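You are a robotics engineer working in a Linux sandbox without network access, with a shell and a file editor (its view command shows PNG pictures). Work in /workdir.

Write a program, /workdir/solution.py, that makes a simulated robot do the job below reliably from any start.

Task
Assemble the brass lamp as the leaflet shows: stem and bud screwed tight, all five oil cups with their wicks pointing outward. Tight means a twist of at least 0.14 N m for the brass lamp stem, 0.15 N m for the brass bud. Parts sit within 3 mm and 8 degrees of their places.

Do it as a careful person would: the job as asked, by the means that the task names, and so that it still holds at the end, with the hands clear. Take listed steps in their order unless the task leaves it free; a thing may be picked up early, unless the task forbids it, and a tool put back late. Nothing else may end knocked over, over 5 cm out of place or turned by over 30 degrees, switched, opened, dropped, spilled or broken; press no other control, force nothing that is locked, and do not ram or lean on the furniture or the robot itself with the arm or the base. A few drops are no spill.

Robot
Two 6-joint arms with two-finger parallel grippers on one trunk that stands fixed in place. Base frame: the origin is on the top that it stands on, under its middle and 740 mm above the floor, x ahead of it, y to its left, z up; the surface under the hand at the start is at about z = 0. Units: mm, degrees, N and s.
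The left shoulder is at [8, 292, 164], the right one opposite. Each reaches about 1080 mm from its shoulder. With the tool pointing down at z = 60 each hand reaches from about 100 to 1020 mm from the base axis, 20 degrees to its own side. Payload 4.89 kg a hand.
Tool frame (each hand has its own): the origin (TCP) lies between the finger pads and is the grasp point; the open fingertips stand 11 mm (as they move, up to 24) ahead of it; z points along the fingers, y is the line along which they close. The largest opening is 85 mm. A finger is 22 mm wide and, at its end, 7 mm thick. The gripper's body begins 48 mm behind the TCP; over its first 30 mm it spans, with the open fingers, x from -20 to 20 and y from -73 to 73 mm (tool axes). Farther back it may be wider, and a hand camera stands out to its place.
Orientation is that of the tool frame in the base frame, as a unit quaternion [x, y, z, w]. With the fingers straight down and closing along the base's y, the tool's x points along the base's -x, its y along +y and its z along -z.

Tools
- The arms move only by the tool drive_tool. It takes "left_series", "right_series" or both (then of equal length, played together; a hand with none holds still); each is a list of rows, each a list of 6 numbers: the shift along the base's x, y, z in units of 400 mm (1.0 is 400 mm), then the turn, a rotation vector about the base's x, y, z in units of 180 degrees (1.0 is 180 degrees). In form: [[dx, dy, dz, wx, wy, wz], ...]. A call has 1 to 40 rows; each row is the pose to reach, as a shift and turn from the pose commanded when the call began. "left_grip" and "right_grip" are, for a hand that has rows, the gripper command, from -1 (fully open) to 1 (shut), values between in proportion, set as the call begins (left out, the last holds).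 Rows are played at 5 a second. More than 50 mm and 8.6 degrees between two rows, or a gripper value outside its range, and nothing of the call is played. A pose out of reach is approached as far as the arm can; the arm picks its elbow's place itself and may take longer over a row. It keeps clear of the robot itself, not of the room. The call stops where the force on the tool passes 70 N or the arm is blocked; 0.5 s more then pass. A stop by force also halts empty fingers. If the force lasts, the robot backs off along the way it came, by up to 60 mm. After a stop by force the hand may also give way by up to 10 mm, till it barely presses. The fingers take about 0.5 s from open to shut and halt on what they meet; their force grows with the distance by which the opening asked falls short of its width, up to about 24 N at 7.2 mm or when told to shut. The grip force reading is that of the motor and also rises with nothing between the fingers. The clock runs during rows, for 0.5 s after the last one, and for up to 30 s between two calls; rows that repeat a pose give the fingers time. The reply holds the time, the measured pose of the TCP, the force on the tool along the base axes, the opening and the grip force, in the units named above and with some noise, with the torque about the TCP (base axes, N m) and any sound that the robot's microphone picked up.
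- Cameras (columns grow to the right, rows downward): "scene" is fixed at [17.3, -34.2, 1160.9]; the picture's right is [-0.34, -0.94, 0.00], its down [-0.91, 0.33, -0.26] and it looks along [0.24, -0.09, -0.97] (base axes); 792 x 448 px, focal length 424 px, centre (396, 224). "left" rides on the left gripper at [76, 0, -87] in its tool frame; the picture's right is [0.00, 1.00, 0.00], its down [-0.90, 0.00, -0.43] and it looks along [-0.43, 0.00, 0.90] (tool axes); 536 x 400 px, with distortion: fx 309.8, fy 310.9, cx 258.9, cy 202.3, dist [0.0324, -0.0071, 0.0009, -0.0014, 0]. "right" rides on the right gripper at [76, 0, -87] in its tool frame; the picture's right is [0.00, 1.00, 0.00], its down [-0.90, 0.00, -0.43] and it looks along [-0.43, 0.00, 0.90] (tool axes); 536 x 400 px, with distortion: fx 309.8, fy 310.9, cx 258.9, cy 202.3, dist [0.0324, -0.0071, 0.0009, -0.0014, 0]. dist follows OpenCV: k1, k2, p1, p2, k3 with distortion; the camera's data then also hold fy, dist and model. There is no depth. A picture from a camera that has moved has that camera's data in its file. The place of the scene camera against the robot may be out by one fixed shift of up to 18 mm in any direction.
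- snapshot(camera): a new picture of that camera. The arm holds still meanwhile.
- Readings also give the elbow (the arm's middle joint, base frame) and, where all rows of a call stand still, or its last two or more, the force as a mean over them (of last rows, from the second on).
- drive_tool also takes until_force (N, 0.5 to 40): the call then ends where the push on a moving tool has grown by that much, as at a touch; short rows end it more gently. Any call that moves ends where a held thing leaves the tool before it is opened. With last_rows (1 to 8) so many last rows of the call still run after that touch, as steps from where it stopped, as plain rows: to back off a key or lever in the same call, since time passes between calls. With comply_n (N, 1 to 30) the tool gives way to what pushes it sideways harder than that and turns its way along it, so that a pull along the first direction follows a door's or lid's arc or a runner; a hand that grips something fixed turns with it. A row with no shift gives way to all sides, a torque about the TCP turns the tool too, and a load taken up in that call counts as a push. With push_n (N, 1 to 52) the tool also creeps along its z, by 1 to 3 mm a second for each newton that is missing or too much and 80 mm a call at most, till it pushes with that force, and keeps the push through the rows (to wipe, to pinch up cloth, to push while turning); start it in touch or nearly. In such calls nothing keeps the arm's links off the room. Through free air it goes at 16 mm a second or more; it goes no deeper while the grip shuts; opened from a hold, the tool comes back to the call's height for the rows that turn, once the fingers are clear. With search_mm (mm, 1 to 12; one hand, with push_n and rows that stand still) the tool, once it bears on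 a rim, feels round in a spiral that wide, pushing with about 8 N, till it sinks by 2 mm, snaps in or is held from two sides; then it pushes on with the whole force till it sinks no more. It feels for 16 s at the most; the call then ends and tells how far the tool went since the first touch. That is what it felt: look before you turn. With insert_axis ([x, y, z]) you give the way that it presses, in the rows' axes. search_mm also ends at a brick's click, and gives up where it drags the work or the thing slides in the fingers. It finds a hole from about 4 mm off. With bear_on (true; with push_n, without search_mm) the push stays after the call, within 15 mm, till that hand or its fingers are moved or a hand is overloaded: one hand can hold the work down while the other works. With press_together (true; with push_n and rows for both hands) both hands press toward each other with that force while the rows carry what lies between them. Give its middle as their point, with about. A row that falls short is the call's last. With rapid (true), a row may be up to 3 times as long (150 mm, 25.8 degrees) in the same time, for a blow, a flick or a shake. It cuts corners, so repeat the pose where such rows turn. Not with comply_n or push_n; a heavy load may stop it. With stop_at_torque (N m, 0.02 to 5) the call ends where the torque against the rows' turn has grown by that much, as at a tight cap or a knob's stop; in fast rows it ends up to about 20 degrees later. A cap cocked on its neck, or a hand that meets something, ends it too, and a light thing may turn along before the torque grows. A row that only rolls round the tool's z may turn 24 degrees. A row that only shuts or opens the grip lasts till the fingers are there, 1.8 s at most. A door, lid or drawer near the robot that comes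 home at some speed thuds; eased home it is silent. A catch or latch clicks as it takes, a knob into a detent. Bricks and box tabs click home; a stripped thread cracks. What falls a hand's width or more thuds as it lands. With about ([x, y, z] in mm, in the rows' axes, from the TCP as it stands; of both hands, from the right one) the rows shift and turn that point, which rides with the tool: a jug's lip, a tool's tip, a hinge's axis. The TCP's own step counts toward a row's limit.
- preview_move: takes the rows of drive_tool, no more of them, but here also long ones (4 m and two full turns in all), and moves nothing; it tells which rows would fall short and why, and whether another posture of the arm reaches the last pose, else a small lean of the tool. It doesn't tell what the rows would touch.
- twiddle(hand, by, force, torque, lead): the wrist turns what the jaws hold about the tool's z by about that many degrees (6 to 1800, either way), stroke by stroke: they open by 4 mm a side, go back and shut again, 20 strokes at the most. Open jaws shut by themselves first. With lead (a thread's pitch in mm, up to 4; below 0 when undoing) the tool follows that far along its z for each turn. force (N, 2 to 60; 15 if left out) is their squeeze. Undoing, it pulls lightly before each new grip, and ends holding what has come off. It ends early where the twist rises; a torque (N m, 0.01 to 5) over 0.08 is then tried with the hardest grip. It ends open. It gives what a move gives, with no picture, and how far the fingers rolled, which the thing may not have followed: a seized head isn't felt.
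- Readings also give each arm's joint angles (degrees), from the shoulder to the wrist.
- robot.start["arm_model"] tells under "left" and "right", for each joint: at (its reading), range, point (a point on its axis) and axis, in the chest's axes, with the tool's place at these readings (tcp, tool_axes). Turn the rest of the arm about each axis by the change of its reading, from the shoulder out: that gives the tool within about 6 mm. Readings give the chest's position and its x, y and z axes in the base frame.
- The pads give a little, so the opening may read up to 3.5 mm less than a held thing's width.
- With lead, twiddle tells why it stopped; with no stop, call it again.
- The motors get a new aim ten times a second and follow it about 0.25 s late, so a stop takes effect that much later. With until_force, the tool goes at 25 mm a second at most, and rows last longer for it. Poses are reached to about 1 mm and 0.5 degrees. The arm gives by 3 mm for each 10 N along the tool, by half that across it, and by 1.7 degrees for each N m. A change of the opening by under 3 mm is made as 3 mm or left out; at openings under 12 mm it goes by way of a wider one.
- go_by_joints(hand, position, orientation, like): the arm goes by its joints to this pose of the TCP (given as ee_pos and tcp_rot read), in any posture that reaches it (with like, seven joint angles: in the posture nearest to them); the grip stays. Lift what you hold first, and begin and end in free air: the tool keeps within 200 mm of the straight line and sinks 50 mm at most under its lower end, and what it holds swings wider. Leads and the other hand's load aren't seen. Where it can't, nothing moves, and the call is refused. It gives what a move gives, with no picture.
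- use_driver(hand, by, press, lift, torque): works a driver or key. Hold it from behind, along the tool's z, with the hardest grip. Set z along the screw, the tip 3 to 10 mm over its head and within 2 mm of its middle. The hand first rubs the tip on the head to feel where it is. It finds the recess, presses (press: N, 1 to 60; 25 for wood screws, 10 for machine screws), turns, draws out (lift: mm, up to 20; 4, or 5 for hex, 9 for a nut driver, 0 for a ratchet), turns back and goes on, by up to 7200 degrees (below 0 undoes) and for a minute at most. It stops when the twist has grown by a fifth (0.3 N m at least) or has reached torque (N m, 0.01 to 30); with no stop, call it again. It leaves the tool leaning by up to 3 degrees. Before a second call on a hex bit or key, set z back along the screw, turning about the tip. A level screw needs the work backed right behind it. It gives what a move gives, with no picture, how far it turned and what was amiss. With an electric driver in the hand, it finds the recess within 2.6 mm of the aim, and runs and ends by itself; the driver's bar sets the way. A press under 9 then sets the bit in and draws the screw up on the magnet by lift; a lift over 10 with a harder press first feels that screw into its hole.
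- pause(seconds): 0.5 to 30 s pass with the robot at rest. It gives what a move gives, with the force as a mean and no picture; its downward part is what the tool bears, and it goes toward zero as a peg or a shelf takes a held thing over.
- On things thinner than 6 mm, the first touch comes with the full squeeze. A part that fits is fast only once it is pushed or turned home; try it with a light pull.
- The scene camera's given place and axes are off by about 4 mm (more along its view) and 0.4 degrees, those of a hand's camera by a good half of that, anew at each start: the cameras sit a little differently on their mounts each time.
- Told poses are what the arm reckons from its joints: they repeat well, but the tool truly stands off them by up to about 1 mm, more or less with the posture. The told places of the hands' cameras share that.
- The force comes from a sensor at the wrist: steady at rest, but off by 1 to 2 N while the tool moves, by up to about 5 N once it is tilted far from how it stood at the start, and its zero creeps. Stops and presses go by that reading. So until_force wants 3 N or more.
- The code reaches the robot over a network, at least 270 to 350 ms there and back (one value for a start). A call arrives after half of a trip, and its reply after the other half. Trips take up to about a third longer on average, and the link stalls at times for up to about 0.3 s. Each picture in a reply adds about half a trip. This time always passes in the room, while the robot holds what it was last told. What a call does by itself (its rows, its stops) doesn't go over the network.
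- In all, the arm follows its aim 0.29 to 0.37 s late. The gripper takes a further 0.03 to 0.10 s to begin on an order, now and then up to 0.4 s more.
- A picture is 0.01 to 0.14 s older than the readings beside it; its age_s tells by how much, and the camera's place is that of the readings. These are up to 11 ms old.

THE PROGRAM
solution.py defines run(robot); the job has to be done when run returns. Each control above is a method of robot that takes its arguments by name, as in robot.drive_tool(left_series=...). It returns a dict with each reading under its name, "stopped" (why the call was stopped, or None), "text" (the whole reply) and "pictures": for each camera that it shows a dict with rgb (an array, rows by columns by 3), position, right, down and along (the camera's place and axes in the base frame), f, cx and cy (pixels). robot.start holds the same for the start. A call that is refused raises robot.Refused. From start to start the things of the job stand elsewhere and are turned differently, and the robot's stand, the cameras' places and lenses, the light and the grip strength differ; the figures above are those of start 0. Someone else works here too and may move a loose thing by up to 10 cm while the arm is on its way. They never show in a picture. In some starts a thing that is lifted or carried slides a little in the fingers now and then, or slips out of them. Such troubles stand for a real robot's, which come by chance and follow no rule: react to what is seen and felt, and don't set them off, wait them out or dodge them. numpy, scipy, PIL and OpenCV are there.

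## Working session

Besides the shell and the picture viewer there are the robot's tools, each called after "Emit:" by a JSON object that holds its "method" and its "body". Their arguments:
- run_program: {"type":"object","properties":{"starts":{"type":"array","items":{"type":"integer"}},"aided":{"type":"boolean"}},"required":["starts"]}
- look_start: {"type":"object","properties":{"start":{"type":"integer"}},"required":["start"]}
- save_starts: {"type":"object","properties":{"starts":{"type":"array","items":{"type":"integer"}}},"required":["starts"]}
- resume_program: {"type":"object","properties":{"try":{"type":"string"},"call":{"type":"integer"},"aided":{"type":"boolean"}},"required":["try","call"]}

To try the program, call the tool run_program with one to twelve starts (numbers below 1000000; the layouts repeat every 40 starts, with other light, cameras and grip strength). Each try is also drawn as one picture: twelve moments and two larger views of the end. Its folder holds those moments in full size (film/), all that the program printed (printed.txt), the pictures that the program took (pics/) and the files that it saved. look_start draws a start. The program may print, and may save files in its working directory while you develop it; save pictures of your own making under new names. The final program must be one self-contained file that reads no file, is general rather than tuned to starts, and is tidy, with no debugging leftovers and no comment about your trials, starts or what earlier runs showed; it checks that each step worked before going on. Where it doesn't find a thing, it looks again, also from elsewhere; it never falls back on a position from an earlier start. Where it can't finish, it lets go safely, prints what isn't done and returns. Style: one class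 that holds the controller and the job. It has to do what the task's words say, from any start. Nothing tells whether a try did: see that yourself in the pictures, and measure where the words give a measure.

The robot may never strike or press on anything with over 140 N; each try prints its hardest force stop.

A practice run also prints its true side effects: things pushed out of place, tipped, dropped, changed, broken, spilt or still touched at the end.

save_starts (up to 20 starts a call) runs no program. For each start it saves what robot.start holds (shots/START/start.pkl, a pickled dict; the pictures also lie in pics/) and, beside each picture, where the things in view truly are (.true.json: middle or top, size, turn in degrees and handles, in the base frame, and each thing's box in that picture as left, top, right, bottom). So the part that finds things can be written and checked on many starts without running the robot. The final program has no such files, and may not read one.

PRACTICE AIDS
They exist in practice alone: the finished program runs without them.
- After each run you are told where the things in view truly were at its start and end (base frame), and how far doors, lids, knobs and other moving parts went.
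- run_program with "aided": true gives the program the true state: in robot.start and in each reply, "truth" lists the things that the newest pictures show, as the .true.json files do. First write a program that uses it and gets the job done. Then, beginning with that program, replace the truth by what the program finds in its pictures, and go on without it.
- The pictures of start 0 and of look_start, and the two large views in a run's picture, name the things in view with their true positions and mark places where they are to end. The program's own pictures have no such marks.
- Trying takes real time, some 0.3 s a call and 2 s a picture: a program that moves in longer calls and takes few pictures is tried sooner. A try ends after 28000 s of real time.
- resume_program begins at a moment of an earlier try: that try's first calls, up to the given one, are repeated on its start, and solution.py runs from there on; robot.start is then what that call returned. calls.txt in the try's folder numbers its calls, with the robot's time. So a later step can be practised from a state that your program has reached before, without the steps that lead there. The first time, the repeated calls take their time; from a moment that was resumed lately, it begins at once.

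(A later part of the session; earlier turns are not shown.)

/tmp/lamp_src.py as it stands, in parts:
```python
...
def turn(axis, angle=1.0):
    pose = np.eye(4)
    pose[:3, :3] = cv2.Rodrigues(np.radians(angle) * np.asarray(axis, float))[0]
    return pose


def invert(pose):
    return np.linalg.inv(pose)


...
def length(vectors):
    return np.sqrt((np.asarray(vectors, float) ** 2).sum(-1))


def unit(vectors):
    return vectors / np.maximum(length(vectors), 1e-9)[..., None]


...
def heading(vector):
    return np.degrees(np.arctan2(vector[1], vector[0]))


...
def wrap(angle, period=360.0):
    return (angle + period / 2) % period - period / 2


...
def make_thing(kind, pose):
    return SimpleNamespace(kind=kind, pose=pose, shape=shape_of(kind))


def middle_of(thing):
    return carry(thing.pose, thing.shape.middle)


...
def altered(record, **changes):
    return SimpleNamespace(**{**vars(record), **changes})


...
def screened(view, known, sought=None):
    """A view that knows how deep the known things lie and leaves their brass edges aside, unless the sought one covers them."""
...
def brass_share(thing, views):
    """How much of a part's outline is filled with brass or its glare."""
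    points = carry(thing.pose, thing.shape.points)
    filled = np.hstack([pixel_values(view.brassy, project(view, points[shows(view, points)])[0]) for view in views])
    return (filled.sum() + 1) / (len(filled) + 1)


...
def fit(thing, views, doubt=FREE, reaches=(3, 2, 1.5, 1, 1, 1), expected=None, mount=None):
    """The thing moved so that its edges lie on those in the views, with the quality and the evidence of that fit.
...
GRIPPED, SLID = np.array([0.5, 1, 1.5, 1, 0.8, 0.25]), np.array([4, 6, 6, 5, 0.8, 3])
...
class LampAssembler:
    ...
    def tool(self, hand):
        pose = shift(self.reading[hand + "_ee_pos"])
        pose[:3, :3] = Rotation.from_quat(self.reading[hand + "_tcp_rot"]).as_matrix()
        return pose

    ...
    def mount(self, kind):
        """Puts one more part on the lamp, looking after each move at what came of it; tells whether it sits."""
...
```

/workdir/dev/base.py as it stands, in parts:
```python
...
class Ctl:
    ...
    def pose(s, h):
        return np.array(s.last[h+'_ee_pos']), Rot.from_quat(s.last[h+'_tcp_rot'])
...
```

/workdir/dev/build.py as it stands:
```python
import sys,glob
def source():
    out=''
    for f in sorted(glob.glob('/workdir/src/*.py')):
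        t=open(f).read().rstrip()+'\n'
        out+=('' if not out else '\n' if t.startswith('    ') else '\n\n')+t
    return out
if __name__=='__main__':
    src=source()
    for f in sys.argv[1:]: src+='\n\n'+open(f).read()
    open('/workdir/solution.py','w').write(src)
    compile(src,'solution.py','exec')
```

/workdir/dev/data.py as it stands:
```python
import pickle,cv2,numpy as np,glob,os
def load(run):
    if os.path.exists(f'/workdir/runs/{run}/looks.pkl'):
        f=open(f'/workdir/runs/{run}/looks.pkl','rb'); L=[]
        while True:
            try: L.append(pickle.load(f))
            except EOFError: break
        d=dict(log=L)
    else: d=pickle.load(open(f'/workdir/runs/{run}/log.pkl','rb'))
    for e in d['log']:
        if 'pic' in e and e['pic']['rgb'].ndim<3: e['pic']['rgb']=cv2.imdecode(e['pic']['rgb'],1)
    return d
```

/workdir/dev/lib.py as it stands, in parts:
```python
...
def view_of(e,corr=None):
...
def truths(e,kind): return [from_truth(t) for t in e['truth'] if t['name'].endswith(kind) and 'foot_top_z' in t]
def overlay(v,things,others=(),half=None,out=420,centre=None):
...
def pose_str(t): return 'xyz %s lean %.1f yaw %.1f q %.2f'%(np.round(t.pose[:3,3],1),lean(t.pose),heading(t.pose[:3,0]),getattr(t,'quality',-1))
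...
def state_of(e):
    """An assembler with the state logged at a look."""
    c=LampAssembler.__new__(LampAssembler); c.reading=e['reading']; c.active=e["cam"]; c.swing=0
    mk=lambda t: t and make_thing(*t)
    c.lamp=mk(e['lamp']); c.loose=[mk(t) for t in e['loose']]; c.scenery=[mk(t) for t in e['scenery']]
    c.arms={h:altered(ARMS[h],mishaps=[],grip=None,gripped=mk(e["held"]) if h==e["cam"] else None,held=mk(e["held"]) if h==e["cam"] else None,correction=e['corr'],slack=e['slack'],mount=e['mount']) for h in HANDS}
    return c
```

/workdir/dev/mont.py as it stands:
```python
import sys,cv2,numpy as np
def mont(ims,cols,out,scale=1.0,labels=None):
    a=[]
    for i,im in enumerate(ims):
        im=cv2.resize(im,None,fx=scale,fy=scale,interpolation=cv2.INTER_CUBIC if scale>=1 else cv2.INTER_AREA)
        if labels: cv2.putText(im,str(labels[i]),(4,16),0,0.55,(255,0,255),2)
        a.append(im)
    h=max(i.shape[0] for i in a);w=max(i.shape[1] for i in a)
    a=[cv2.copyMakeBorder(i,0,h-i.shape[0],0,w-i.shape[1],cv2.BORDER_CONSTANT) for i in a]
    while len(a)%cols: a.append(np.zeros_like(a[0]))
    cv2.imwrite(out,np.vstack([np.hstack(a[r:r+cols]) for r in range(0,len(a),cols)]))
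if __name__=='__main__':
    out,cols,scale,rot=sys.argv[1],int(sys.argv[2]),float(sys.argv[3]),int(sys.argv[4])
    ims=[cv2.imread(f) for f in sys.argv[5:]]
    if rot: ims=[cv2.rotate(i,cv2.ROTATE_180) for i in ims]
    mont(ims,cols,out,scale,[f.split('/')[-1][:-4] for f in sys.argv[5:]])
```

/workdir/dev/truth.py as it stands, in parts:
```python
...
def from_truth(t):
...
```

View /workdir/runs/027_start40/film.png

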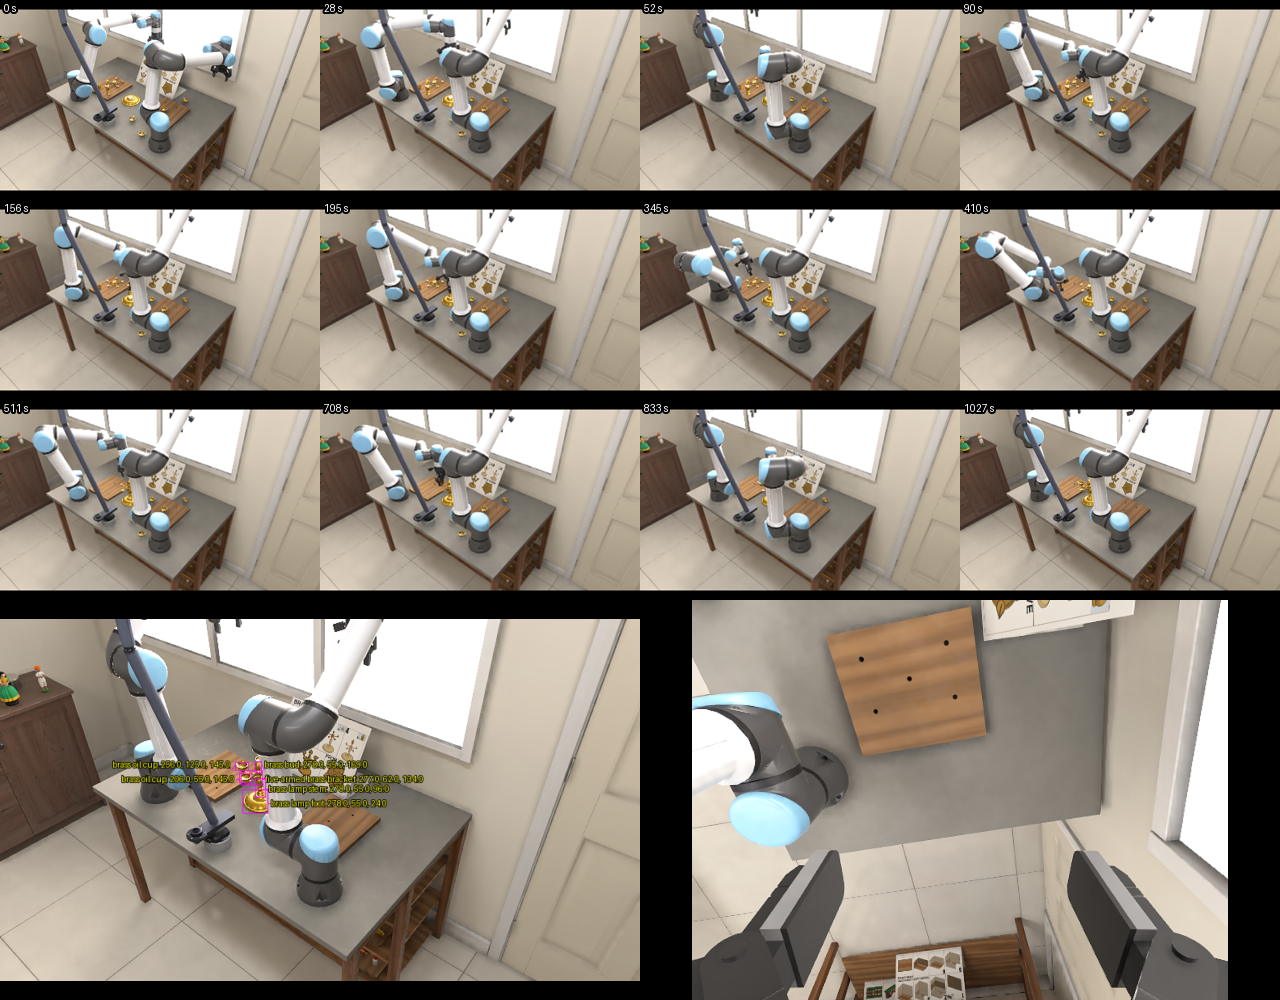

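```bash
cd /workdir; cat src/c_vision.py
```

```text
# ---------------------------------------------------------------- pictures

FAR = 1e4


def camera_pose(picture):
    pose = shift(picture["position"])
    pose[:3, :3] = Rotation.from_matrix(np.stack([picture[axis] for axis in ("right", "down", "along")], 1)).as_matrix()
    return pose


def grown(image, pixels):
    return cv2.dilate(image.astype(np.uint8) if image.dtype == bool else image, np.ones((2 * pixels + 1,) * 2, np.uint8))


def make_view(picture, pose, slack):
    """A picture without lens distortion and colour cast; its camera's pose may be out by the slack."""
    lens = np.array([[picture["f"], 0, picture["cx"]], [0, picture.get("fy", picture["f"]), picture["cy"]], [0, 0, 1]])
    rgb = cv2.undistort(np.asarray(picture["rgb"], np.float32), lens, np.array(picture.get("dist", [0.0] * 5)))
    rgb = cv2.GaussianBlur(rgb, (0, 0), 0.6) + 4
    greys = rgb[(rgb.min(2) > 0.78 * rgb.max(2)) & (rgb.min(2) > 50) & (rgb.max(2) < 235)]
    glare = (rgb[..., 0] > 245) & (rgb[..., 1] > 235)
    if len(greys):
        rgb /= np.median(greys / greys.mean(1, keepdims=True), 0)
    yellow = (rgb[..., 1] - rgb[..., 2]) / (rgb[..., 0] + 8)
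    hidden = np.ones(yellow.shape, np.uint8)
    hidden[9:-9, 12:-12] = 0
    return SimpleNamespace(pose=pose, slack=slack, lens=lens, rgb=rgb, yellow=yellow, hidden=hidden, maps=[],
                           brassy=grown((yellow > 0.33) | glare, 2), nearest=np.full(yellow.shape, FAR, np.float32))


def altered(record, **changes):
    return SimpleNamespace(**{**vars(record), **changes})


def project(view, points):
    """The pixels and the depths of points in a view."""
    local = carry(invert(view.pose), points)
    depth = np.maximum(local[..., 2], 1e-3)
    return np.clip(local[..., :2] / depth[..., None], -9, 9) * np.diag(view.lens)[:2] + view.lens[:2, 2], depth


def pixel_values(image, pixels, outside=0):
    index = np.round(pixels).astype(int)
    within = np.clip(index, 0, np.array(image.shape[1::-1]) - 1)
    return np.where((index == within).all(-1), image[within[..., 1], within[..., 0]], outside)


def shows(view, points):
    """Which points a view would show, as far as it is known what stands in the way."""
    pixels, depth = project(view, points)
    return (pixel_values(view.hidden, pixels, 1) == 0) & (depth > 30) & (depth < pixel_values(view.nearest, pixels) + 2)


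def hide(view, blocks):
    """Marks the pixels behind convex blocks as hidden."""
    mask = np.zeros_like(view.hidden)
    for block in blocks:
        pixels, depth = project(view, block)
        if (depth > 15).sum() > 2:
            cv2.fillConvexPoly(mask, cv2.convexHull(np.round(pixels[depth > 15]).astype(np.int32)), 1)
    view.hidden |= grown(mask, 3)


def depth_map(view, thing):
    """The depth of a thing in squares of some pixels, drawn back by one square, and the squares' size."""
    pixels, depth = project(view, carry(thing.pose, thing.shape.skin))
    square = max(1.3 * thing.shape.step * view.lens[0, 0] / max(depth.min(), 0.5 * np.median(depth), 60), 1)
    size = np.ceil(np.array(view.hidden.shape) / square).astype(int) + 1
    cells = np.round(pixels / square).astype(int)
    within = (cells[:, 0] >= 0) & (cells[:, 0] < size[1]) & (cells[:, 1] >= 0) & (cells[:, 1] < size[0])
    nearest = np.full(size.prod(), FAR, np.float32)
    np.minimum.at(nearest, cells[within] @ (1, size[1]), depth[within].astype(np.float32))
    return grown(nearest.reshape(size), 1), square


def visible_edges(view, thing):
    """The rows of a thing's edges that show in a view, with a last column that marks those on an outline."""
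    edges = thing.shape.edges
    sight = carry(invert(thing.pose), view.pose[:3, 3]) - edges[:, :3]
    first, second = (edges[:, 6:9] * sight).sum(1) > 0, (edges[:, 9:12] * sight).sum(1) > 0
    crease = first & ((edges[:, 6:9] * edges[:, 9:12]).sum(1) < 0.75)
    edges = np.column_stack([edges, first != second])[(first != second) | crease]
    points = carry(thing.pose, edges[:, :3])
    shown = shows(view, points)
    if thing.shape.colour == BRASS:
        (pixels, depth), (nearest, square) = project(view, points), depth_map(view, thing)
        shown &= depth < pixel_values(nearest, pixels / square) + 0.6
    return edges[shown]


def depth_image(view, thing):
    nearest, square = depth_map(view, thing)
    return cv2.warpAffine(nearest, square * np.eye(2, 3), view.hidden.shape[::-1], flags=cv2.INTER_NEAREST)


def screened(view, known, sought=None):
    """A view that knows how deep the known things lie and leaves their brass edges aside, unless the sought one covers them."""
    view = altered(view, maps=[], nearest=view.nearest.copy(), taken=np.zeros(view.hidden.shape, bool))
    known = [thing for thing in known if shows(view, carry(thing.pose, thing.shape.points[::7])).any()]
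    for thing in known:
        nearest = depth_image(view, thing)
        view.nearest = np.minimum(view.nearest, nearest)
        view.taken |= (nearest < FAR) & (thing.shape.colour != WOOD)
    covered = altered(view, nearest=np.minimum(view.nearest, depth_image(view, sought))) if sought else view
    lines = np.zeros_like(view.hidden)
    for thing in known:
        if thing.shape.colour == BRASS:
            edges = visible_edges(covered, thing)
            ends = [project(view, carry(thing.pose, edges[:, :3] + side * edges[:, 3:6]))[0] for side in (-0.5, 0.5)]
            cv2.polylines(lines, np.round(np.stack(ends, 1)).astype(np.int32), False, 1, 3)
    view.hidden = view.hidden | lines
    return view


# ---------------------------------------------------------------- fitting edges

def clearness(contrast, fading):
    """How much an edge counts: most where the yellow fades across it as it should."""
    contrast = np.maximum(contrast - 0.5, 0)
    return contrast / (contrast + 4) * np.clip(0.55 + 8 * fading, 0.15, 1)


def seek_edges(view, thing, edges, reach):
    """Looks across each of a thing's edges for one in the picture.

    Gives the edges' places, the directions of the search, how far along them the picture's edges lie, how
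    clear those are, the edges' lengths as seen and the size of a pixel there.
    """
    points = carry(thing.pose, edges[:, :3])
    along, outward = edges[:, 3:6] @ thing.pose[:3, :3].T, (edges[:, 6:9] + edges[:, 9:12]) @ thing.pose[:3, :3].T
    across = np.cross(along, unit(points - view.pose[:3, 3]))
    lengths = length(across)
    across = unit(across) * np.where((across * outward).sum(1) < 0, -1, 1)[:, None]
    pixels = project(view, points)[0]
    tangent = unit(project(view, points + 0.1 * along)[0] - pixels)
    normal = tangent[:, ::-1] * (1, -1)
    scale = ((project(view, points + 0.1 * across)[0] - pixels) * normal).sum(1) * 10
    normal, scale = normal * np.sign(scale)[:, None], np.maximum(np.abs(scale), 1e-3)
    reach = max(reach, 1.2 / np.median(scale))
    half = int(2 * reach * np.median(scale)) + 5
    steps = np.arange(-half, half + 1) / 2
    grid = (pixels[:, None, None] + steps[:, None, None] * normal[:, None, None]
            + np.array([-1.5, 0, 1.5])[:, None] * tangent[:, None, None]).astype(np.float32)
    rgb, yellow = (cv2.remap(image, grid.reshape(len(grid), -1, 2), None, cv2.INTER_LINEAR).reshape(*grid.shape[:3], -1)
                   for image in (view.rgb, view.yellow))
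    strength = length((rgb[:, 2:] - rgb[:, :-2]).mean(2))
    askew = length(rgb[:, 1:-1, 2] - rgb[:, 1:-1, 0]) / 3
    fading = (yellow[:, :-2] - yellow[:, 2:]).mean((2, 3)) * (np.where(edges[:, 12] == WHITE, -1, 1) * edges[:, 13])[:, None]
    clear = clearness(strength - 1.5 * askew - ndimage.minimum_filter1d(strength, 11), fading)
    before, peak, after = strength[:, :-2], strength[:, 1:-1], strength[:, 2:]
    offsets = (steps[2:-2] + 0.25 * (after - before) / np.maximum(2 * peak - before - after, 1e-3)) / scale[:, None]
    clear = clear[:, 1:-1] * (peak >= before) * (peak > after) * (pixel_values(view.hidden, grid[:, 2:-2, 1], 1) == 0)
    best = np.arange(len(points)), (clear * np.exp(-(offsets / reach) ** 2)).argmax(1)
    offset, clear = np.clip(offsets[best], -2 * reach, 2 * reach), clear[best]
    return SimpleNamespace(points=points, across=across, offset=offset, lengths=lengths,
                           weight=lengths * clear / (1 + (2.5 * offset / reach) ** 2) ** 2 / reach ** 2,
                           agreed=lengths @ (clear * np.exp(-(offset / np.maximum(0.8, 1 / scale)) ** 2)))


def brass_share(thing, views):
    """How much of a part's outline is filled with brass or its glare."""
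    points = carry(thing.pose, thing.shape.points)
    filled = np.hstack([pixel_values(view.brassy, project(view, points[shows(view, points)])[0]) for view in views])
    return (filled.sum() + 1) / (len(filled) + 1)


def small_move(twist, about):
    return shift(about + twist[3:]) @ turn(twist[:3]) @ shift(-about)


FREE = (30, 30, 30, 30, 30, 30)
UPRIGHT = (0.2, 0.2, 30, 30, 30, 30)


def fit(thing, views, doubt=FREE, reaches=(3, 2, 1.5, 1, 1, 1), expected=None, mount=None):
    """The thing moved so that its edges lie on those in the views, with the quality and the evidence of that fit.

    Doubt tells how far its pose may be from the expected one, as three angles and three lengths; mount, if
    given, tells the same of the camera's seat on the hand.
    """
    thing, views = make_thing(thing.kind, thing.pose), [altered(view) for view in views]
    stiffness = np.hstack([doubt, mount or [1e-3] * 6] + [[view.slack] * 3 for view in views]) ** -2.0
    moved = np.zeros(len(stiffness))
    if expected is not None:
        moved[:6] = *rotation_between(expected, thing.pose), *(middle_of(thing) - carry(expected, thing.shape.middle))
    for count, reach in enumerate(reaches):
        if count % 2 == 0:
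            shown = [visible_edges(view, thing) for view in views]
        matrix, vector, agreed, extent = np.diag(stiffness), -stiffness * moved, 0, 1e-6
        for k, (view, edges) in enumerate(zip(views, shown)):
            if len(edges):
                found = seek_edges(view, thing, edges, reach)
                slopes = np.zeros((len(edges), len(moved)))
                slopes[:, :3] = np.radians(np.cross(found.points - middle_of(thing), found.across))
                slopes[:, 3:6], slopes[:, 12 + 3 * k:15 + 3 * k] = found.across, -found.across
                slopes[:, 6:9] = np.radians(np.cross(found.across, found.points - view.pose[:3, 3])) @ view.pose[:3, :3]
                slopes[:, 9:12] = -found.across @ view.pose[:3, :3]
                matrix += slopes.T @ (slopes * found.weight[:, None])
                vector += slopes.T @ (found.weight * found.offset)
                agreed, extent = agreed + found.agreed, extent + found.lengths.sum()
        step = np.linalg.solve(matrix, vector)
        moved += step
        thing.pose = small_move(step[:6], middle_of(thing)) @ thing.pose
        for view, offset in zip(views, step[12:].reshape(-1, 3)):
            view.pose = shift(offset) @ view.pose @ small_move(step[6:12], np.zeros(3))
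    thing.quality = agreed / extent * (brass_share(thing, views) if thing.shape.colour == BRASS else 1)
    thing.evidence = (thing.quality - 0.16) * extent / len(views) - (stiffness * moved ** 2)[:6].sum() / 4
    thing.mount_error, thing.views = small_move(moved[6:12], np.zeros(3)), views
    return thing


# ---------------------------------------------------------------- recognising parts

def all_directions(count):
    height, angle = np.linspace(1, -1, count), np.arange(count) * np.pi * (3 - 5 ** 0.5)
    return np.stack([np.sqrt(1 - height ** 2) * np.cos(angle), np.sqrt(1 - height ** 2) * np.sin(angle), height], 1)


def tipped_to(direction):
    """The shortest turn that takes z into a direction."""
    return turn(unit(np.cross(Z, direction) + 1e-6 * X), np.degrees(np.arccos(np.clip(direction[2], -1, 1))))


SIGHTS, BALL = all_directions(300), all_directions(20)
SAMPLES, CHANCE = 90, 0.3


@functools.cache
def attitudes(kind):
    """The ways a part may lie, each with its middle above the origin and its lowest point at height 0."""
    shape = shape_of(kind)
    counts = {"cup": (160, 20), "bracket": (200, 18), "stem": (600, 1), "bud": (300, 1)}
    count, spins = counts.get(kind, (1, max(shape.spin // 6, 1)))
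    poses = np.array([tipped_to(direction) @ turn(Z, shape.spin * k / spins) @ shift(-shape.middle)
                      for direction in all_directions(count) for k in range(spins)])
    poses[:, 2, 3] = -(poses[:, 2, :3] @ shape.points.T).min(1)
    return poses


@functools.lru_cache(1500)
def aspect(kind, sight):
    """Edges, spread evenly, that show from one of the SIGHTS, each with the length it stands for."""
    thing = make_thing(kind, np.eye(4))
    view = SimpleNamespace(pose=shift(thing.shape.middle + max(220, 2.5 * thing.shape.size) * SIGHTS[sight]) @ tipped_to(-SIGHTS[sight]),
                           lens=np.array([[300.0, 0, 150], [0, 300, 150], [0, 0, 1]]),
                           hidden=np.zeros((300, 300)), nearest=np.full((300, 300), FAR))
    edges = visible_edges(view, thing)
    along = np.cumsum(length(np.cross(edges[:, 3:6], SIGHTS[sight])))
    share = along[-1] / SAMPLES
    return np.column_stack([edges[np.searchsorted(along, (np.arange(SAMPLES) + 0.5) * share)], np.full(SAMPLES, share)])


def edge_maps(view):
    """How clear the edges of a view are: as outlines that face 16 ways, and as creases that face 8 ways."""
    if not view.maps:
        colour, yellow = (np.stack([cv2.Sobel(image, cv2.CV_32F, *order, scale=1 / 8) for order in ((1, 0), (0, 1))], -1)
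                          for image in (view.rgb, view.yellow))
        normals = np.array([level(22.5 * k)[:2] for k in range(8)], np.float32)
        strength = [np.linalg.norm(colour @ normal, axis=-1) for normal in normals]
        contrast = [strength[k] - strength[k - 4] + grown(-strength[k], 2) for k in range(8)]
        for side, k in itertools.product((-1, 1, 0), range(8)):
            clear = np.where(view.hidden, CHANCE, clearness(contrast[k], side * (yellow @ normals[k])))
            view.maps.append(np.round(255 * clear).astype(np.uint8))
    return view.maps


def match(view, kind, poses, shifts, cell):
    """The evidence in a view for each pose of a part under each move in the picture, and the move of each shift."""
    middles = carry(poses, [shape_of(kind).middle])[:, 0]
    sights = np.einsum("hji,hj->hi", poses[:, :3, :3], view.pose[:3, 3] - middles)
    centre, depth = project(view, middles.mean(0))
    pitch = max(cell * view.lens[0, 0] / depth, 1.5)

    def in_cells(pixels):
        return np.clip(np.round((pixels - centre) / pitch), -70, 70).astype(int)

    moves = in_cells(project(view, middles.mean(0) + shifts)[0])
    low, span = moves.min(0), np.ptp(moves, axis=0) + 1
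    side = 140 + span.max()
    entries, weights = [], []
    for first in range(0, len(poses), 500):
        edges = np.array([aspect(kind, sight) for sight in (sights[first:first + 500] @ SIGHTS.T).argmax(1)])
        pixels, ahead, beside = (project(view, carry(poses[first:first + 500], edges[..., :3] + 0.1 * offset))[0]
                                 for offset in (0, edges[..., 3:6], edges[..., 6:9] + edges[..., 9:12]))
        normal = (ahead - pixels)[..., ::-1] * (1, -1)
        normal *= np.where((((beside - pixels) * normal).sum(-1) > 0) == (edges[..., 12] != WHITE), 1, -1)[..., None]
        facing = np.round(np.arctan2(normal[..., 1], normal[..., 0]) * 8 / np.pi).astype(int) % 16
        facing = np.where(edges[..., 13] > 0, facing, 16 + facing % 8)
        entries.append(facing * side ** 2 + (in_cells(pixels) + 70) @ (1, side))
        weights.append(edges[..., 14].astype(np.float32))
    used, column = np.unique(np.vstack(entries), return_inverse=True)
    picks = sparse.csc_matrix((np.vstack(weights).ravel(), (np.arange(column.size) // SAMPLES, column.ravel())))
    to_picture = np.column_stack([pitch * np.eye(2), centre + (low - 70) * pitch])
    unblocked = view.nearest > depth - shape_of(kind).size

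    def on_lattice(image):
        return cv2.warpAffine(image, to_picture, (side, side), flags=cv2.INTER_NEAREST | cv2.WARP_INVERSE_MAP)

    lattice = sum(np.float32([on_lattice(grown(image, int(blur * pitch))) for image in edge_maps(view)]) for blur in (0.55, 1.1))
    lattice = (lattice / 510 - CHANCE) * on_lattice(unblocked.astype(np.uint8))
    windows = np.lib.stride_tricks.sliding_window_view(lattice, span[::-1], (1, 2))
    scores = 0
    for first in range(0, len(used), 3000):
        patches = windows[np.unravel_index(used[first:first + 3000], (len(lattice), side, side))]
        scores += picks[:, first:first + 3000] @ patches.reshape(len(patches), -1)
    return scores, (moves - low) @ (1, span[0])


def search(kind, views, poses, shifts, cell, tries, doubt=FREE, expected=None):
    """The best fit that comes of the most promising among the poses and shifts."""
    shape = shape_of(kind)
    matches = [match(view, kind, poses, shifts, cell) for view in views]
    poses, best = poses.copy(), np.zeros(len(poses))
    for rows in np.array_split(np.arange(len(poses)), len(poses) // 200 + 1):
        scores = sum(table[rows][:, moves] for table, moves in matches)
        poses[rows, :3, 3] += shifts[scores.argmax(1)]
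        best[rows] = scores.max(1)
    poses = poses[np.argsort(-best)]
    marks = carry(poses, [shape.middle + 25 * offset for offset in (Z, -Z, X * (shape.spin > 0))])
    fits = [] if expected is None else [fit(make_thing(kind, expected), views, doubt)]
    while len(fits) < tries and len(poses):
        fits.append(fit(make_thing(kind, poses[0]), views, doubt, cell * np.array([1.6, 1.3, 1, 0.8, 0.6, 0.5]), expected))
        apart = length(marks - marks[0]).max(1) > 3 * cell
        poses, marks = poses[apart], marks[apart]
    fits.sort(key=lambda thing: -thing.evidence)
    fits += [fit(thing, views, doubt, expected=expected) for thing in fits[:1 + tries // 4]]
    return max(fits, key=lambda thing: thing.evidence)


def recognise(kind, views, spot, span, floors, guess=None):
    """The best fit of a part that lies anyhow within a span of a spot, with its lowest point between two heights."""
    cell = max(shape_of(kind).size / 16, 2.0)
    sideways, half = np.arange(-span, span + cell / 2, cell), np.ptp(floors) / 2
    shifts = grid(sideways, sideways, np.linspace(-half, half, int(half / cell * 1.4) + 2))
    best = search(kind, views, shift(spot[:2], np.mean(floors)) @ attitudes(kind), shifts, cell, 10)
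    if guess:
        best = max(best, fit(guess, views, FREE, (6, 5, 4, 3, 2, 1.5, 1, 1, 1)), key=lambda thing: thing.evidence)
    if lean(best.pose) < 4:
        standing = invert(tipped_to(best.pose[:3, 2])) @ shift(-middle_of(best)) @ best.pose
        standing = fit(make_thing(kind, shift(middle_of(best)) @ standing), views, UPRIGHT, (1.5, 1, 1, 1))
        if standing.evidence > 0.85 * best.evidence:
            return standing
    return best


def find_lamp(kind, views, spot, span):
    """The best fit of the lamp, standing on the table within a span of a spot."""
    sideways = np.arange(-span, span + 1, 5)
    return search(kind, views, shift(spot[:2], 0) @ attitudes(kind), grid(sideways, sideways, [0]), 5, 3, (0.1, 0.1, 30, 30, 30, 0.5))


def track(thing, views, doubt, tries=6):
    """The best fit of a part that is about where it was; doubt is three angles and three lengths."""
    twists = np.random.default_rng(0).normal(size=(200 * tries, 6)) * doubt * np.linspace(0, 1.3, 200 * tries)[:, None] ** 0.5
    poses = np.array([small_move(twist, middle_of(thing)) @ thing.pose for twist in twists])
    cell = max(thing.shape.size / 30, 1.5)
    shifts = grid(*[np.array([-2, -1, 0, 1, 2]) * min(cell, spread / 2) for spread in doubt[3:]])
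    return search(thing.kind, views, poses, shifts, cell, tries, doubt, thing.pose)


# ---------------------------------------------------------------- looking the table over

def find_flat(kind, views, count):
    """The boards or the leaflet: where their outline runs between their own colour and another."""
    if kind == "board":
        images = [np.clip(1.5 - np.abs(view.yellow - WOOD) / 0.08, 0, 1) for view in views]
        frame, sizes, yaws = shift(0, 0, BOARD_TOP), BOARD_SIZE, np.arange(0, 180, 7.5)
    else:
        images = [np.where(view.yellow < 0.1, 2.5 * np.log(view.rgb[..., 2] + 10), np.nan) for view in views]
        frame, sizes, yaws = LEAFLET_FACE, LEAFLET_SIZE, np.arange(-30, 31, 5)
    images = [np.where(view.hidden, np.nan, image) for view, image in zip(views, images)]
    square = resample([(1, -1), (1, 1), (-1, 1), (-1, -1), (1, -1)], 0.3)[:-1]
    rings = carry(frame, np.insert([square * (np.array(sizes) / 2 + margin) for margin in (-16, 16)], 2, 0, axis=2))
    places, scores, found = grid(np.arange(100, 700, 20), np.arange(-640, 650, 20), [0]), [], []
    for yaw in yaws:
        points = carry(turn(Z, yaw), rings)[:, None] + places[:, None]
        steps = np.array([np.subtract(*pixel_values(image, project(view, points)[0], np.nan))
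                          for view, image in zip(views, images)])
        scores.append((np.nansum(np.clip(steps, -1, 1), 0) / (np.isfinite(steps).sum(0) + 0.5)).mean(1))
    scores = np.array(scores)
    while len(found) < count and scores.max() > 0.2:
        row, column = np.unravel_index(scores.argmax(), scores.shape)
        rough = make_thing(kind, shift(places[column]) @ turn(Z, yaws[row]))
        flat = fit(rough, views, (0.1, 0.1, 9, 30, 30, 0.3), (20, 20, 14, 14, 9, 9, 5, 5, 3, 3))
        found.append(make_thing(kind, flat.pose))
        scores[:, length(places - places[column]) < 220] = 0
    return found


def brass_spots(views, axes):
    """The places in a grid where several views show brass that nothing known explains, largest first."""
    cells, yes, no = grid(*axes), 0, 0
    for view in views:
        pixels = project(view, cells)[0]
        seen = shows(view, cells) & (pixel_values(grown(view.taken, 5), pixels) == 0)
        yes = yes + (seen & (pixel_values(grown(view.yellow > 0.36, 1), pixels) > 0))
        no = no + (seen & (pixel_values(view.brassy, pixels) == 0))
    filled = ((yes >= 2) & (no <= yes / 4)).reshape(*map(len, axes))
    labels, count = ndimage.label(ndimage.binary_dilation(filled, np.ones((3, 3, 7))))
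    spots = [cells[filled.ravel()][labels[filled] == label] for label in range(1, count + 1)]
    return [points.mean(0) for points in sorted(spots, key=len, reverse=True) if len(points) >= 5]


def best_views(views, spot):
    """Up to three views that show a spot well, from sides that differ."""
    probe, chosen = spot + 20 * BALL + 10 * Z, []
    rated = [(shows(view, probe).mean(), view.pose[:3, 3] - spot, view) for view in views]
    rated = [[share / length(sight), unit(sight), view] for share, sight, view in rated if share > 0.5]
    while rated and len(chosen) < 3:
        _, sight, view = rated.pop(int(np.argmax([entry[0] for entry in rated])))
        chosen.append(view)
        for entry in rated:
            entry[0] *= min(length(entry[1] - sight) + 0.3, 1)
    return chosen
```

```bash
cd /workdir; cat > /tmp/a1.py <<'E'
exec(open('/workdir/dev/lib.py').read())
ims=[]
L=load('027_start40')['log']
ims+= [e['pic']['rgb'][...,::-1] for e in L[-3:]]
for run,t0,t1 in (('027_start40',411,441),('027_start45',426,457),('027_start50',690,735)):
    L=load(run)['log']
    for i,e in enumerate(L):
        t=e['reading']['time']
        if t0<t<t1 and e['held']:
            v=view_of(e,e['corr']); h=make_thing(e['held'][0],v.tool@e['held'][1])
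            tr=min(truths(e,h.kind),key=lambda x:length(x.pose[:3,3]-h.pose[:3,3]),default=None)
            print(run,i,round(t),pose_str(h),'| true',tr and pose_str(tr),'op',e['reading'][e['cam']+'_opening'])
            ims.append(overlay(v,[h],out=400,half=50))
ims=[cv2.resize(i,(400,400*i.shape[0]//i.shape[1])) for i in ims]
ims=[np.vstack([i,np.zeros((400-len(i),400,3),np.uint8)]) for i in ims]
while len(ims)%4: ims.append(ims[0]*0)
cv2.imwrite('/tmp/a.png',np.vstack([np.hstack(ims[k:k+4]) for k in range(0,len(ims),4)]))
E
python3 /tmp/a1.py
```

```text
027_start40 36 430 xyz [233.3 337.1  77.2] lean 0.1 yaw -2.0 q -1.00 | true xyz [232. 338.  76.] lean 0.0 yaw 179.0 q -1.00 op 25.5
027_start40 37 434 xyz [280.   55.1 175.7] lean 0.1 yaw -29.7 q -1.00 | true xyz [279.  56. 175.] lean 0.0 yaw 151.0 q -1.00 op 25.5
027_start40 38 437 xyz [280.2  54.5 175.2] lean 0.1 yaw -29.7 q -1.00 | true xyz [279.  56. 174.] lean 0.0 yaw 151.0 q -1.00 op 25.5
027_start40 39 440 xyz [279.6  54.2 175.5] lean 0.1 yaw -30.2 q -1.00 | true xyz [279.  55. 175.] lean 0.0 yaw 150.0 q -1.00 op 25.5
027_start45 36 446 xyz [228.6 391.4  75. ] lean 0.3 yaw -9.2 q -1.00 | true xyz [229. 392.  77.] lean 0.0 yaw 177.0 q -1.00 op 25.5
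027_start45 37 451 xyz [334.3  52.5 174.4] lean 0.3 yaw -59.9 q -1.00 | true xyz [336.  54. 176.] lean 0.0 yaw 126.0 q -1.00 op 25.2
027_start45 38 454 xyz [334.4  52.4 172.9] lean 0.3 yaw -59.9 q -1.00 | true xyz [336.  54. 175.] lean 0.0 yaw 126.0 q -1.00 op 25.2
027_start45 39 456 xyz [334.2  52.7 174. ] lean 0.2 yaw -60.0 q -1.00 | true xyz [336.  54. 176.] lean 0.0 yaw 126.0 q -1.00 op 25.2
027_start50 58 704 xyz [ 331.5 -343.9   71.4] lean 0.4 yaw -179.8 q -1.00 | true xyz [ 330.5 -344.    72. ] lean 0.0 yaw -180.0 q -1.00 op 41.6
027_start50 59 708 xyz [289.8 -50.6 210.7] lean 0.2 yaw 109.0 q -1.00 | true xyz [287.8 -51.1 199. ] lean 0.0 yaw 113.0 q -1.00 op 41.6
027_start50 60 715 xyz [289.5 -50.7 154.1] lean 0.0 yaw 108.8 q -1.00 | true xyz [289.5 -53.2 148. ] lean 0.0 yaw 110.0 q -1.00 op 41.6
027_start50 61 723 xyz [289.2 -51.4 210.8] lean 0.5 yaw 108.9 q -1.00 | true xyz [288.5 -54.2 204. ] lean 0.0 yaw 110.0 q -1.00 op 41.6
027_start50 62 729 xyz [289.9 -49.5 153.8] lean 0.3 yaw 109.1 q -1.00 | true xyz [289.5 -52.2 148. ] lean 0.0 yaw 110.0 q -1.00 op 41.6
```

View /tmp/a.png

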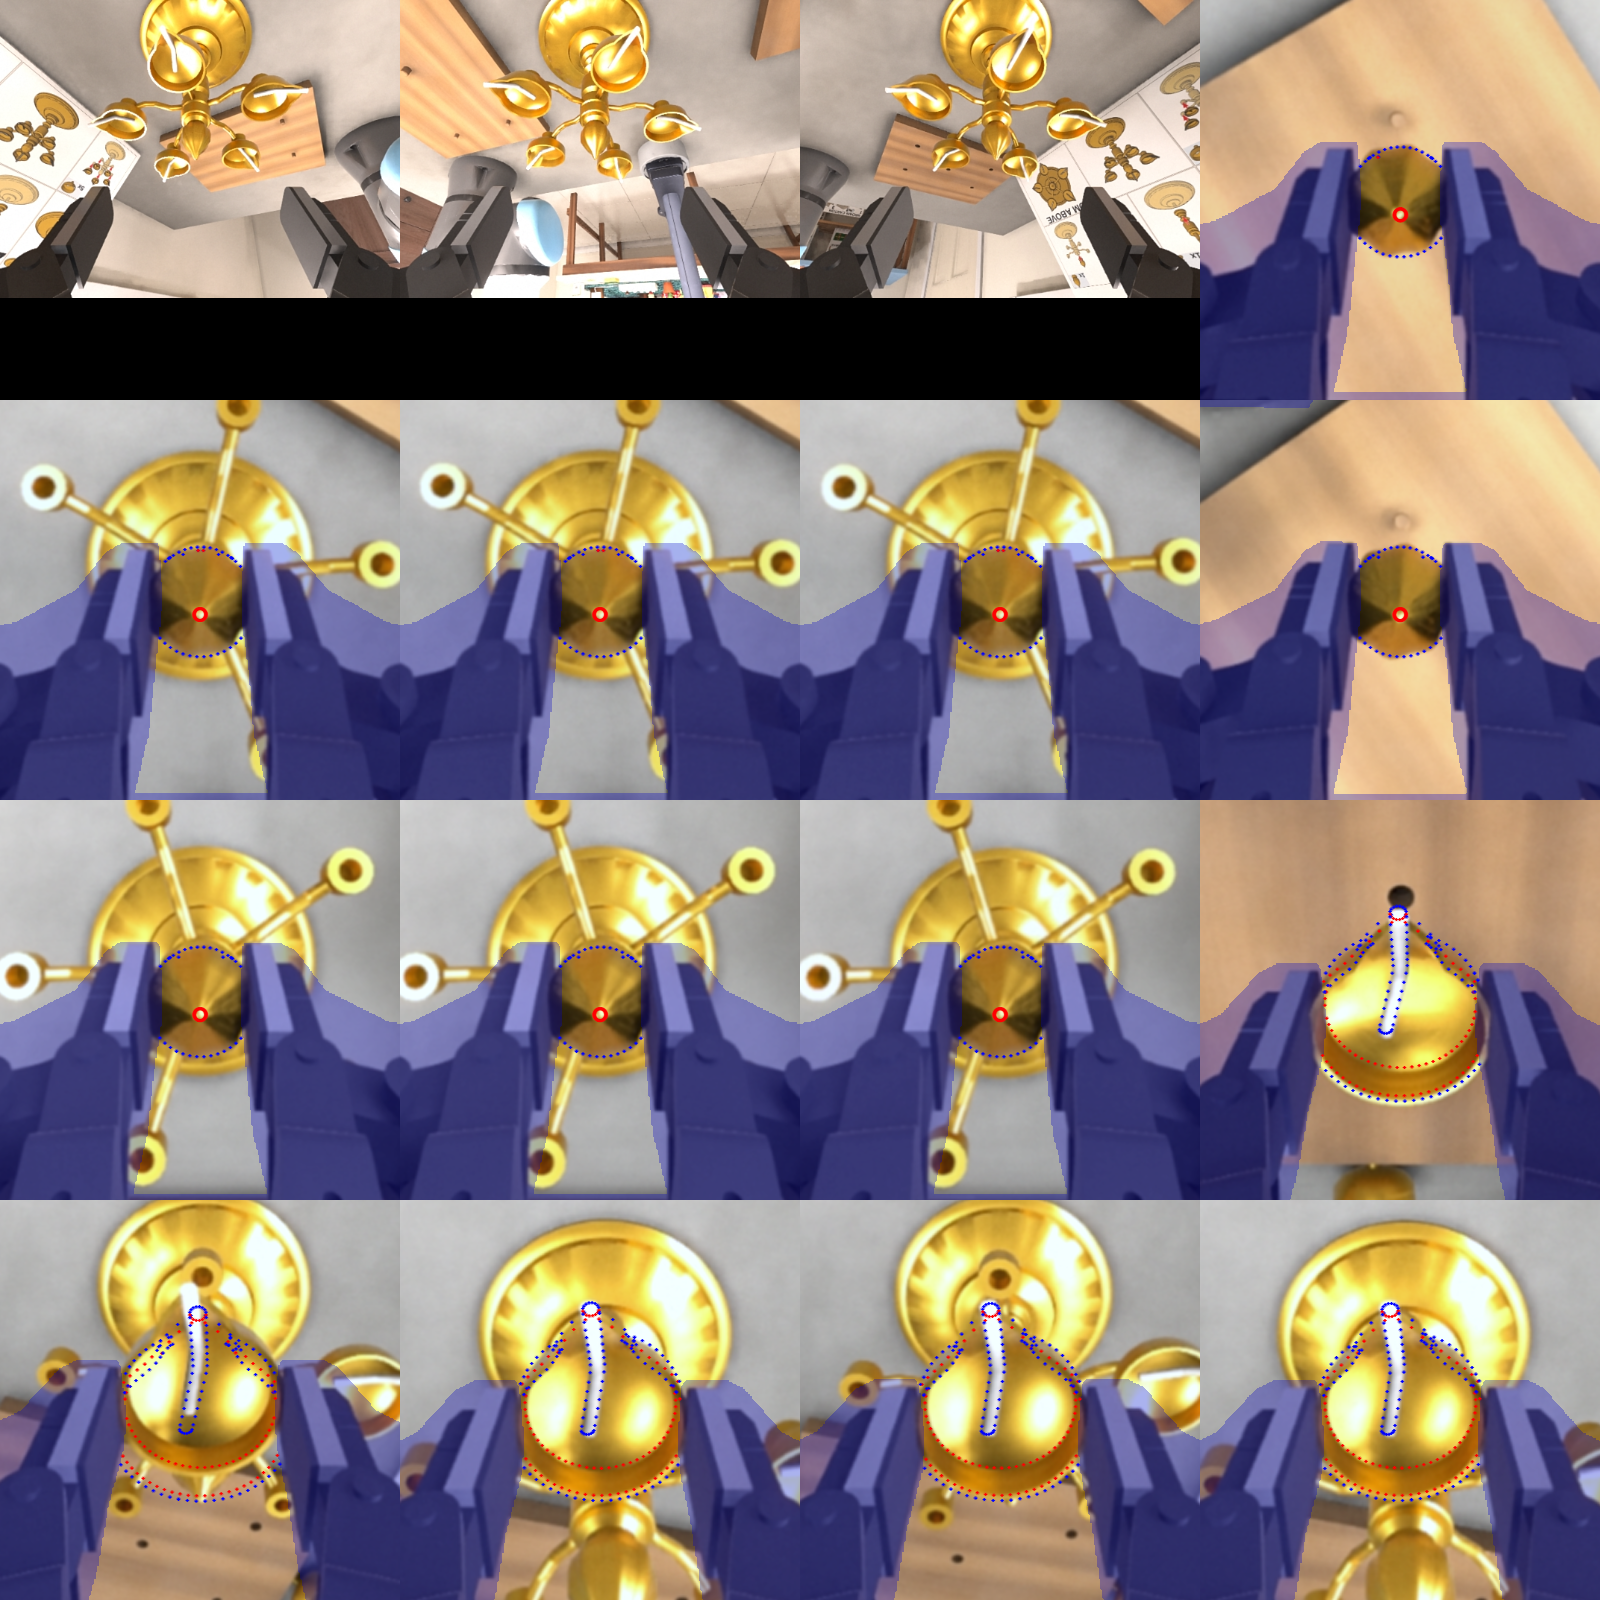

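```bash
cd /workdir; cat > /tmp/a2.py <<'E'
exec(open('/workdir/dev/lib.py').read())
import collections
rows=[]
for run in sorted(glob.glob('/workdir/runs/02[0-7]_*')):
    run=os.path.basename(run)
    if not os.path.exists('/workdir/runs/'+run+'/looks.pkl'): continue
    L=load(run)['log']
    for i,e in enumerate(L):
        if e['held'] and e['held'][0] in('bud',):
            c=state_of(e); h=e['cam']; v=view_of(e,e['corr']); arm=c.arms[h]
            sight=middle_of(arm.gripped)-arm.mount[:3,3]; frame=turn(Y,heading(sight[[2,0]]))
            view=screened(v,[c.lamp],make_thing(arm.held.kind,v.tool@arm.held.pose))
            view=altered(view,pose=invert(view.tool@frame)@view.pose,slack=0.1)
            g=make_thing(arm.gripped.kind,invert(frame)@arm.gripped.pose)
            held=fit(g,[view],GRIPPED,(2,1.5,1,1,1,1),g.pose)
            ang=np.degrees(np.arccos(abs(unit(sight)@arm.held.pose[:3,2])))
            rows.append((round(ang/5)*5,run,i,round(held.quality,2),round(brass_share(held,[view]),2)))
by=collections.defaultdict(list)
for r in rows: by[r[0]].append(r[3:])
for k in sorted(by): print(k,[(float(a),float(b)) for a,b in by[k]])
E
python3 /tmp/a2.py
```

```text
5 [(0.45, 0.98), (0.15, 1.0), (0.16, 1.0), (0.14, 1.0)]
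10 [(0.44, 1.0), (0.16, 1.0), (0.15, 1.0), (0.16, 1.0)]
20 [(0.31, 0.94), (0.27, 0.93)]
25 [(0.47, 0.94), (0.33, 0.92), (0.3, 0.92), (0.44, 0.94), (0.27, 0.93), (0.25, 0.93), (0.42, 0.96), (0.19, 0.88), (0.19, 0.88), (0.17, 0.88), (0.37, 0.94), (0.3, 0.89), (0.28, 0.88), (0.5, 0.97), (0.32, 0.91), (0.33, 0.91), (0.44, 0.92), (0.26, 0.92), (0.36, 0.98), (0.28, 0.89), (0.3, 0.89), (0.25, 0.88), (0.48, 0.96), (0.29, 0.94), (0.44, 0.97), (0.37, 0.93), (0.37, 0.93)]
40 [(0.37, 0.97), (0.38, 0.99), (0.39, 0.99), (0.46, 0.99), (0.45, 1.0), (0.39, 0.99), (0.4, 0.97), (0.39, 0.98), (0.35, 0.98), (0.45, 0.97), (0.39, 1.0), (0.37, 1.0)]
55 [(0.57, 0.99), (0.48, 1.0), (0.48, 1.0), (0.68, 1.0), (0.5, 0.94), (0.46, 0.94), (0.53, 1.0), (0.47, 1.0), (0.49, 1.0), (0.55, 0.98), (0.39, 1.0), (0.37, 1.0), (0.53, 0.99), (0.48, 0.98), (0.45, 0.97), (0.57, 1.0), (0.46, 1.0), (0.44, 1.0), (0.47, 0.97), (0.37, 1.0), (0.37, 1.0)]
```

```bash
cd /workdir; cat > /tmp/a3.py <<'E'
exec(open('/workdir/dev/lib.py').read())
for run in sorted(glob.glob('/workdir/runs/02[0-7]_*')):
    run=os.path.basename(run)
    if not os.path.exists('/workdir/runs/'+run+'/looks.pkl'): continue
    L=load(run)['log']; out=[]; last=None
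    for e in L:
        f=[t for t in e['truth'] if t['name'].endswith('foot')]
        if f:
            p=from_truth(f[0]).pose; y=heading(p[:3,0])
            if last is None or abs(wrap(y-last[0]))>0.9 or length(p[:2,3]-last[1])>1.5:
                if last is not None: out.append('%d: %+.0f° %.0fmm n%d'%(e['reading']['time'],wrap(y-last[0]),length(p[:2,3]-last[1]),len(e['lamp'][0]) if e['lamp'] else 0))
                last=(y,p[:2,3])
    print(run,out)
E
python3 /tmp/a3.py; grep -n -i "twiddle" runs/027_start40/trace.txt | cut -c1-420 | head; grep -n -i "twiddle" runs/027_start44/trace.txt | cut -c1-420 | head
```

```text
020_start15 []
020_start22 []
020_start24 []
020_start28 []
020_start8 ['328: +0° 2mm n1']
020_start9 []
021_start15 []
021_start17 []
021_start2 []
021_start20 []
021_start38 []
021_start7 []
021_start8 []
022_start17 []
022_start2 []
022_start20 []
022_start22 []
022_start38 []
022_start8 []
023_start17 ['333: +0° 4mm n1']
023_start2 ['322: +0° 2mm n1']
023_start20 ['341: +0° 3mm n1']
023_start38 []
023_start7 []
023_start8 []
025_start7 []
027_start40 []
027_start41 ['328: +0° 3mm n1', '706: +0° 2mm n4']
027_start44 ['320: +0° 2mm n1']
027_start45 ['340: +0° 2mm n1']
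027_start46 []
027_start50 []
027_start51 ['321: +0° 2mm n1']
113: 259   56   twiddle (left, 900, 0.2) = False | [279.2, 54.3, 116.7] F [-0.4, 0.4, -0.2] op 44.5  fingers rolled: 900.0
114: 308   56   twiddle (left, 900, 0.2) = True | [278.7, 54.3, 113.9] F [-0.5, 1.4, 0.0] op 44.5 he twist at the wrist rose to the torque asked for fingers rolled: 531.0
115: 322   56   twiddle (left, 90, 0.3) = True | [278.8, 54.2, 113.9] F [-0.1, 0.8, -0.3] op 44.5 he twist at the wrist rose to the torque asked for fingers rolled: 8.0
291: 586   78   twiddle (left, 900, 0.2) = False | [278.1, 55.0, 181.1] F [-0.6, 1.0, -0.2] op 38.0  fingers rolled: 900.0
292: 634   78   twiddle (left, 900, 0.2) = True | [277.9, 55.3, 179.7] F [-0.8, 1.0, -0.3] op 37.5 he twist at the wrist rose to the torque asked for fingers rolled: 531.0
293: 647   78   twiddle (left, 90, 0.3) = True | [278.0, 55.1, 179.8] F [-0.4, 1.2, 0.4] op 37.5 he twist at the wrist rose to the torque asked for fingers rolled: 0.0
112: 252   54   twiddle (left, 900, 0.2) = False | [274.9, 71.2, 115.7] F [-0.4, 0.0, -0.4] op 44.4  fingers rolled: 900.0
113: 302   54   twiddle (left, 900, 0.2) = True | [274.5, 71.7, 114.3] F [-0.3, 0.2, -0.3] op 44.4 he twist at the wrist rose to the torque asked for fingers rolled: 530.0
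114: 314   54   twiddle (left, 90, 0.3) = True | [274.5, 71.7, 114.4] F [-0.4, -0.1, -0.2] op 44.4 he twist at the wrist rose to the torque asked for fingers rolled: 0.0
246: 562   74   twiddle (right, 900, 0.2) = False | [273.7, 72.6, 182.5] F [-0.4, -0.1, -0.2] op 38.1  fingers rolled: 900.0
247: 612   74   twiddle (right, 900, 0.2) = True | [274.0, 73.0, 179.7] F [-0.4, -0.6, -0.5] op 37.6 he twist at the wrist rose to the torque asked for fingers rolled: 546.0
248: 624   74   twiddle (right, 90, 0.3) = True | [274.2, 73.1, 179.8] F [-0.6, -0.4, -0.4] op 37.6 he twist at the wrist rose to the torque asked for fingers rolled: 0.0
```

```bash
cd /workdir; cat dev/truth.py | head -40; cat > /tmp/a3.py <<'E'
exec(open('/workdir/dev/lib.py').read())
for run in sorted(glob.glob('/workdir/runs/02[0-7]_*')):
    run=os.path.basename(run)
    if not os.path.exists('/workdir/runs/'+run+'/looks.pkl'): continue
    L=load(run)['log']; out=[]; last=None
    for e in L:
        f=[t for t in e['truth'] if t['name'].endswith('foot')]
        if f:
            y=f[0].get('turn',f[0].get('turn_deg'))
            if y is None: print(f[0]); raise SystemExit
            if last is None or abs(wrap(y-last))>0.9:
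                if last is not None: out.append('%d: %+.0f° n%d'%(e['reading']['time'],wrap(y-last),len(e['lamp'][0]) if e['lamp'] else 0))
                last=y
    print(run,out)
E
python3 /tmp/a3.py
```

```text
import pickle, time
def from_truth(t):
    n = t['name']; c = np.array(t['centre']); z0 = t['foot_top_z'][0]; yaw = t['yaw']
    if 'board' in n: return make_thing('board', shift(c[0], c[1], 0) @ turn(Z, yaw+90))
    if 'leaflet' in n: return make_thing('leaflet', shift(c[0], c[1], 0) @ turn(Z, yaw+90) @ shift(-96.5, 0, 0))
    k = n.split()[-1]
    if k == 'foot': return make_thing((('foot', 0),), shift(c[0], c[1], 0))
    if k == 'cup' and t['tilt'] > 5: return make_thing(k, shift(c[0], c[1], 0) @ turn(Z, yaw-90))
    off = {'cup': -4.5, 'bracket': -6.4}.get(k, 0)
    return make_thing(k, shift(c[0], c[1], z0) @ turn(Z, yaw-90) @ shift(off, 0, 0))
class Dev(LampAssembler):
    def __init__(s, robot):
        if 'arm_model' not in robot.start or 'left' not in robot.start.get('pictures', {}):
            st = dict(robot.pause(seconds=0.5)); st.setdefault('chest position', [0, 0, 163.8])
            st['arm_model'] = {h: dict(point=[[60.2, y, 0.1]]) for h, y in (('left', 420.1), ('right', -419.9))}
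            sn = {h: robot.snapshot(camera=h) for h in HANDS}
            st['pictures'] = {h: sn[h]['pictures'][h] for h in HANDS}; st['truth'] = sum((sn[h].get('truth', []) for h in HANDS), [])
            robot.start = st
        super().__init__(robot); s.log = []; s.truth = []; s.note(robot.start); s.t0 = time.time()
    def note(s, r):
        for t in r.get('truth', []):
            if not any(w in t['name'] for w in ('brass', 'cup board', 'stem board')) or 'foot_top_z' not in t: continue
            same = [k for k, u in enumerate(s.truth) if u['name'] == t['name'] and ('cup' != t['name'][-3:] or np.linalg.norm(np.subtract(u['centre'], t['centre'])) < 15)]
            if same: s.truth[same[0]] = t
            else: s.truth.append(t)
        s.things = [from_truth(t) for t in s.truth if 'T' not in getattr(s, 'skip', '') or True]
    def snap(s, cam, tag='', update=True):
        r = s.robot.snapshot(camera=cam)
        if update: s.note(r)
        p = dict(r['pictures'][cam]); p['rgb'] = cv2.imencode('.png', p['rgb'])[1]
        s.log.append(dict(cam=cam, tag=tag, pic=p, truth=r.get('truth'), reading={k: v for k, v in s.reading.items() if k not in ('truth', 'pictures')}, mount=s.arms[cam].mount if cam in s.arms else None))
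        return r
    def say(s, *a): print('[%.0f %.0f]' % (s.reading['time'], time.time()-s.t0), *a)
    def save(s): pickle.dump(dict(log=s.log, truth=s.truth), open('log.pkl', 'wb'))
{'name': 'brass lamp foot', 'centre': [288.0, -30.0, 24.0], 'size': [148.0, 148.0, 47.0], 'yaw': -92.0, 'tilt': 0, 'foot_top_z': [0.0, 47.0]}
```

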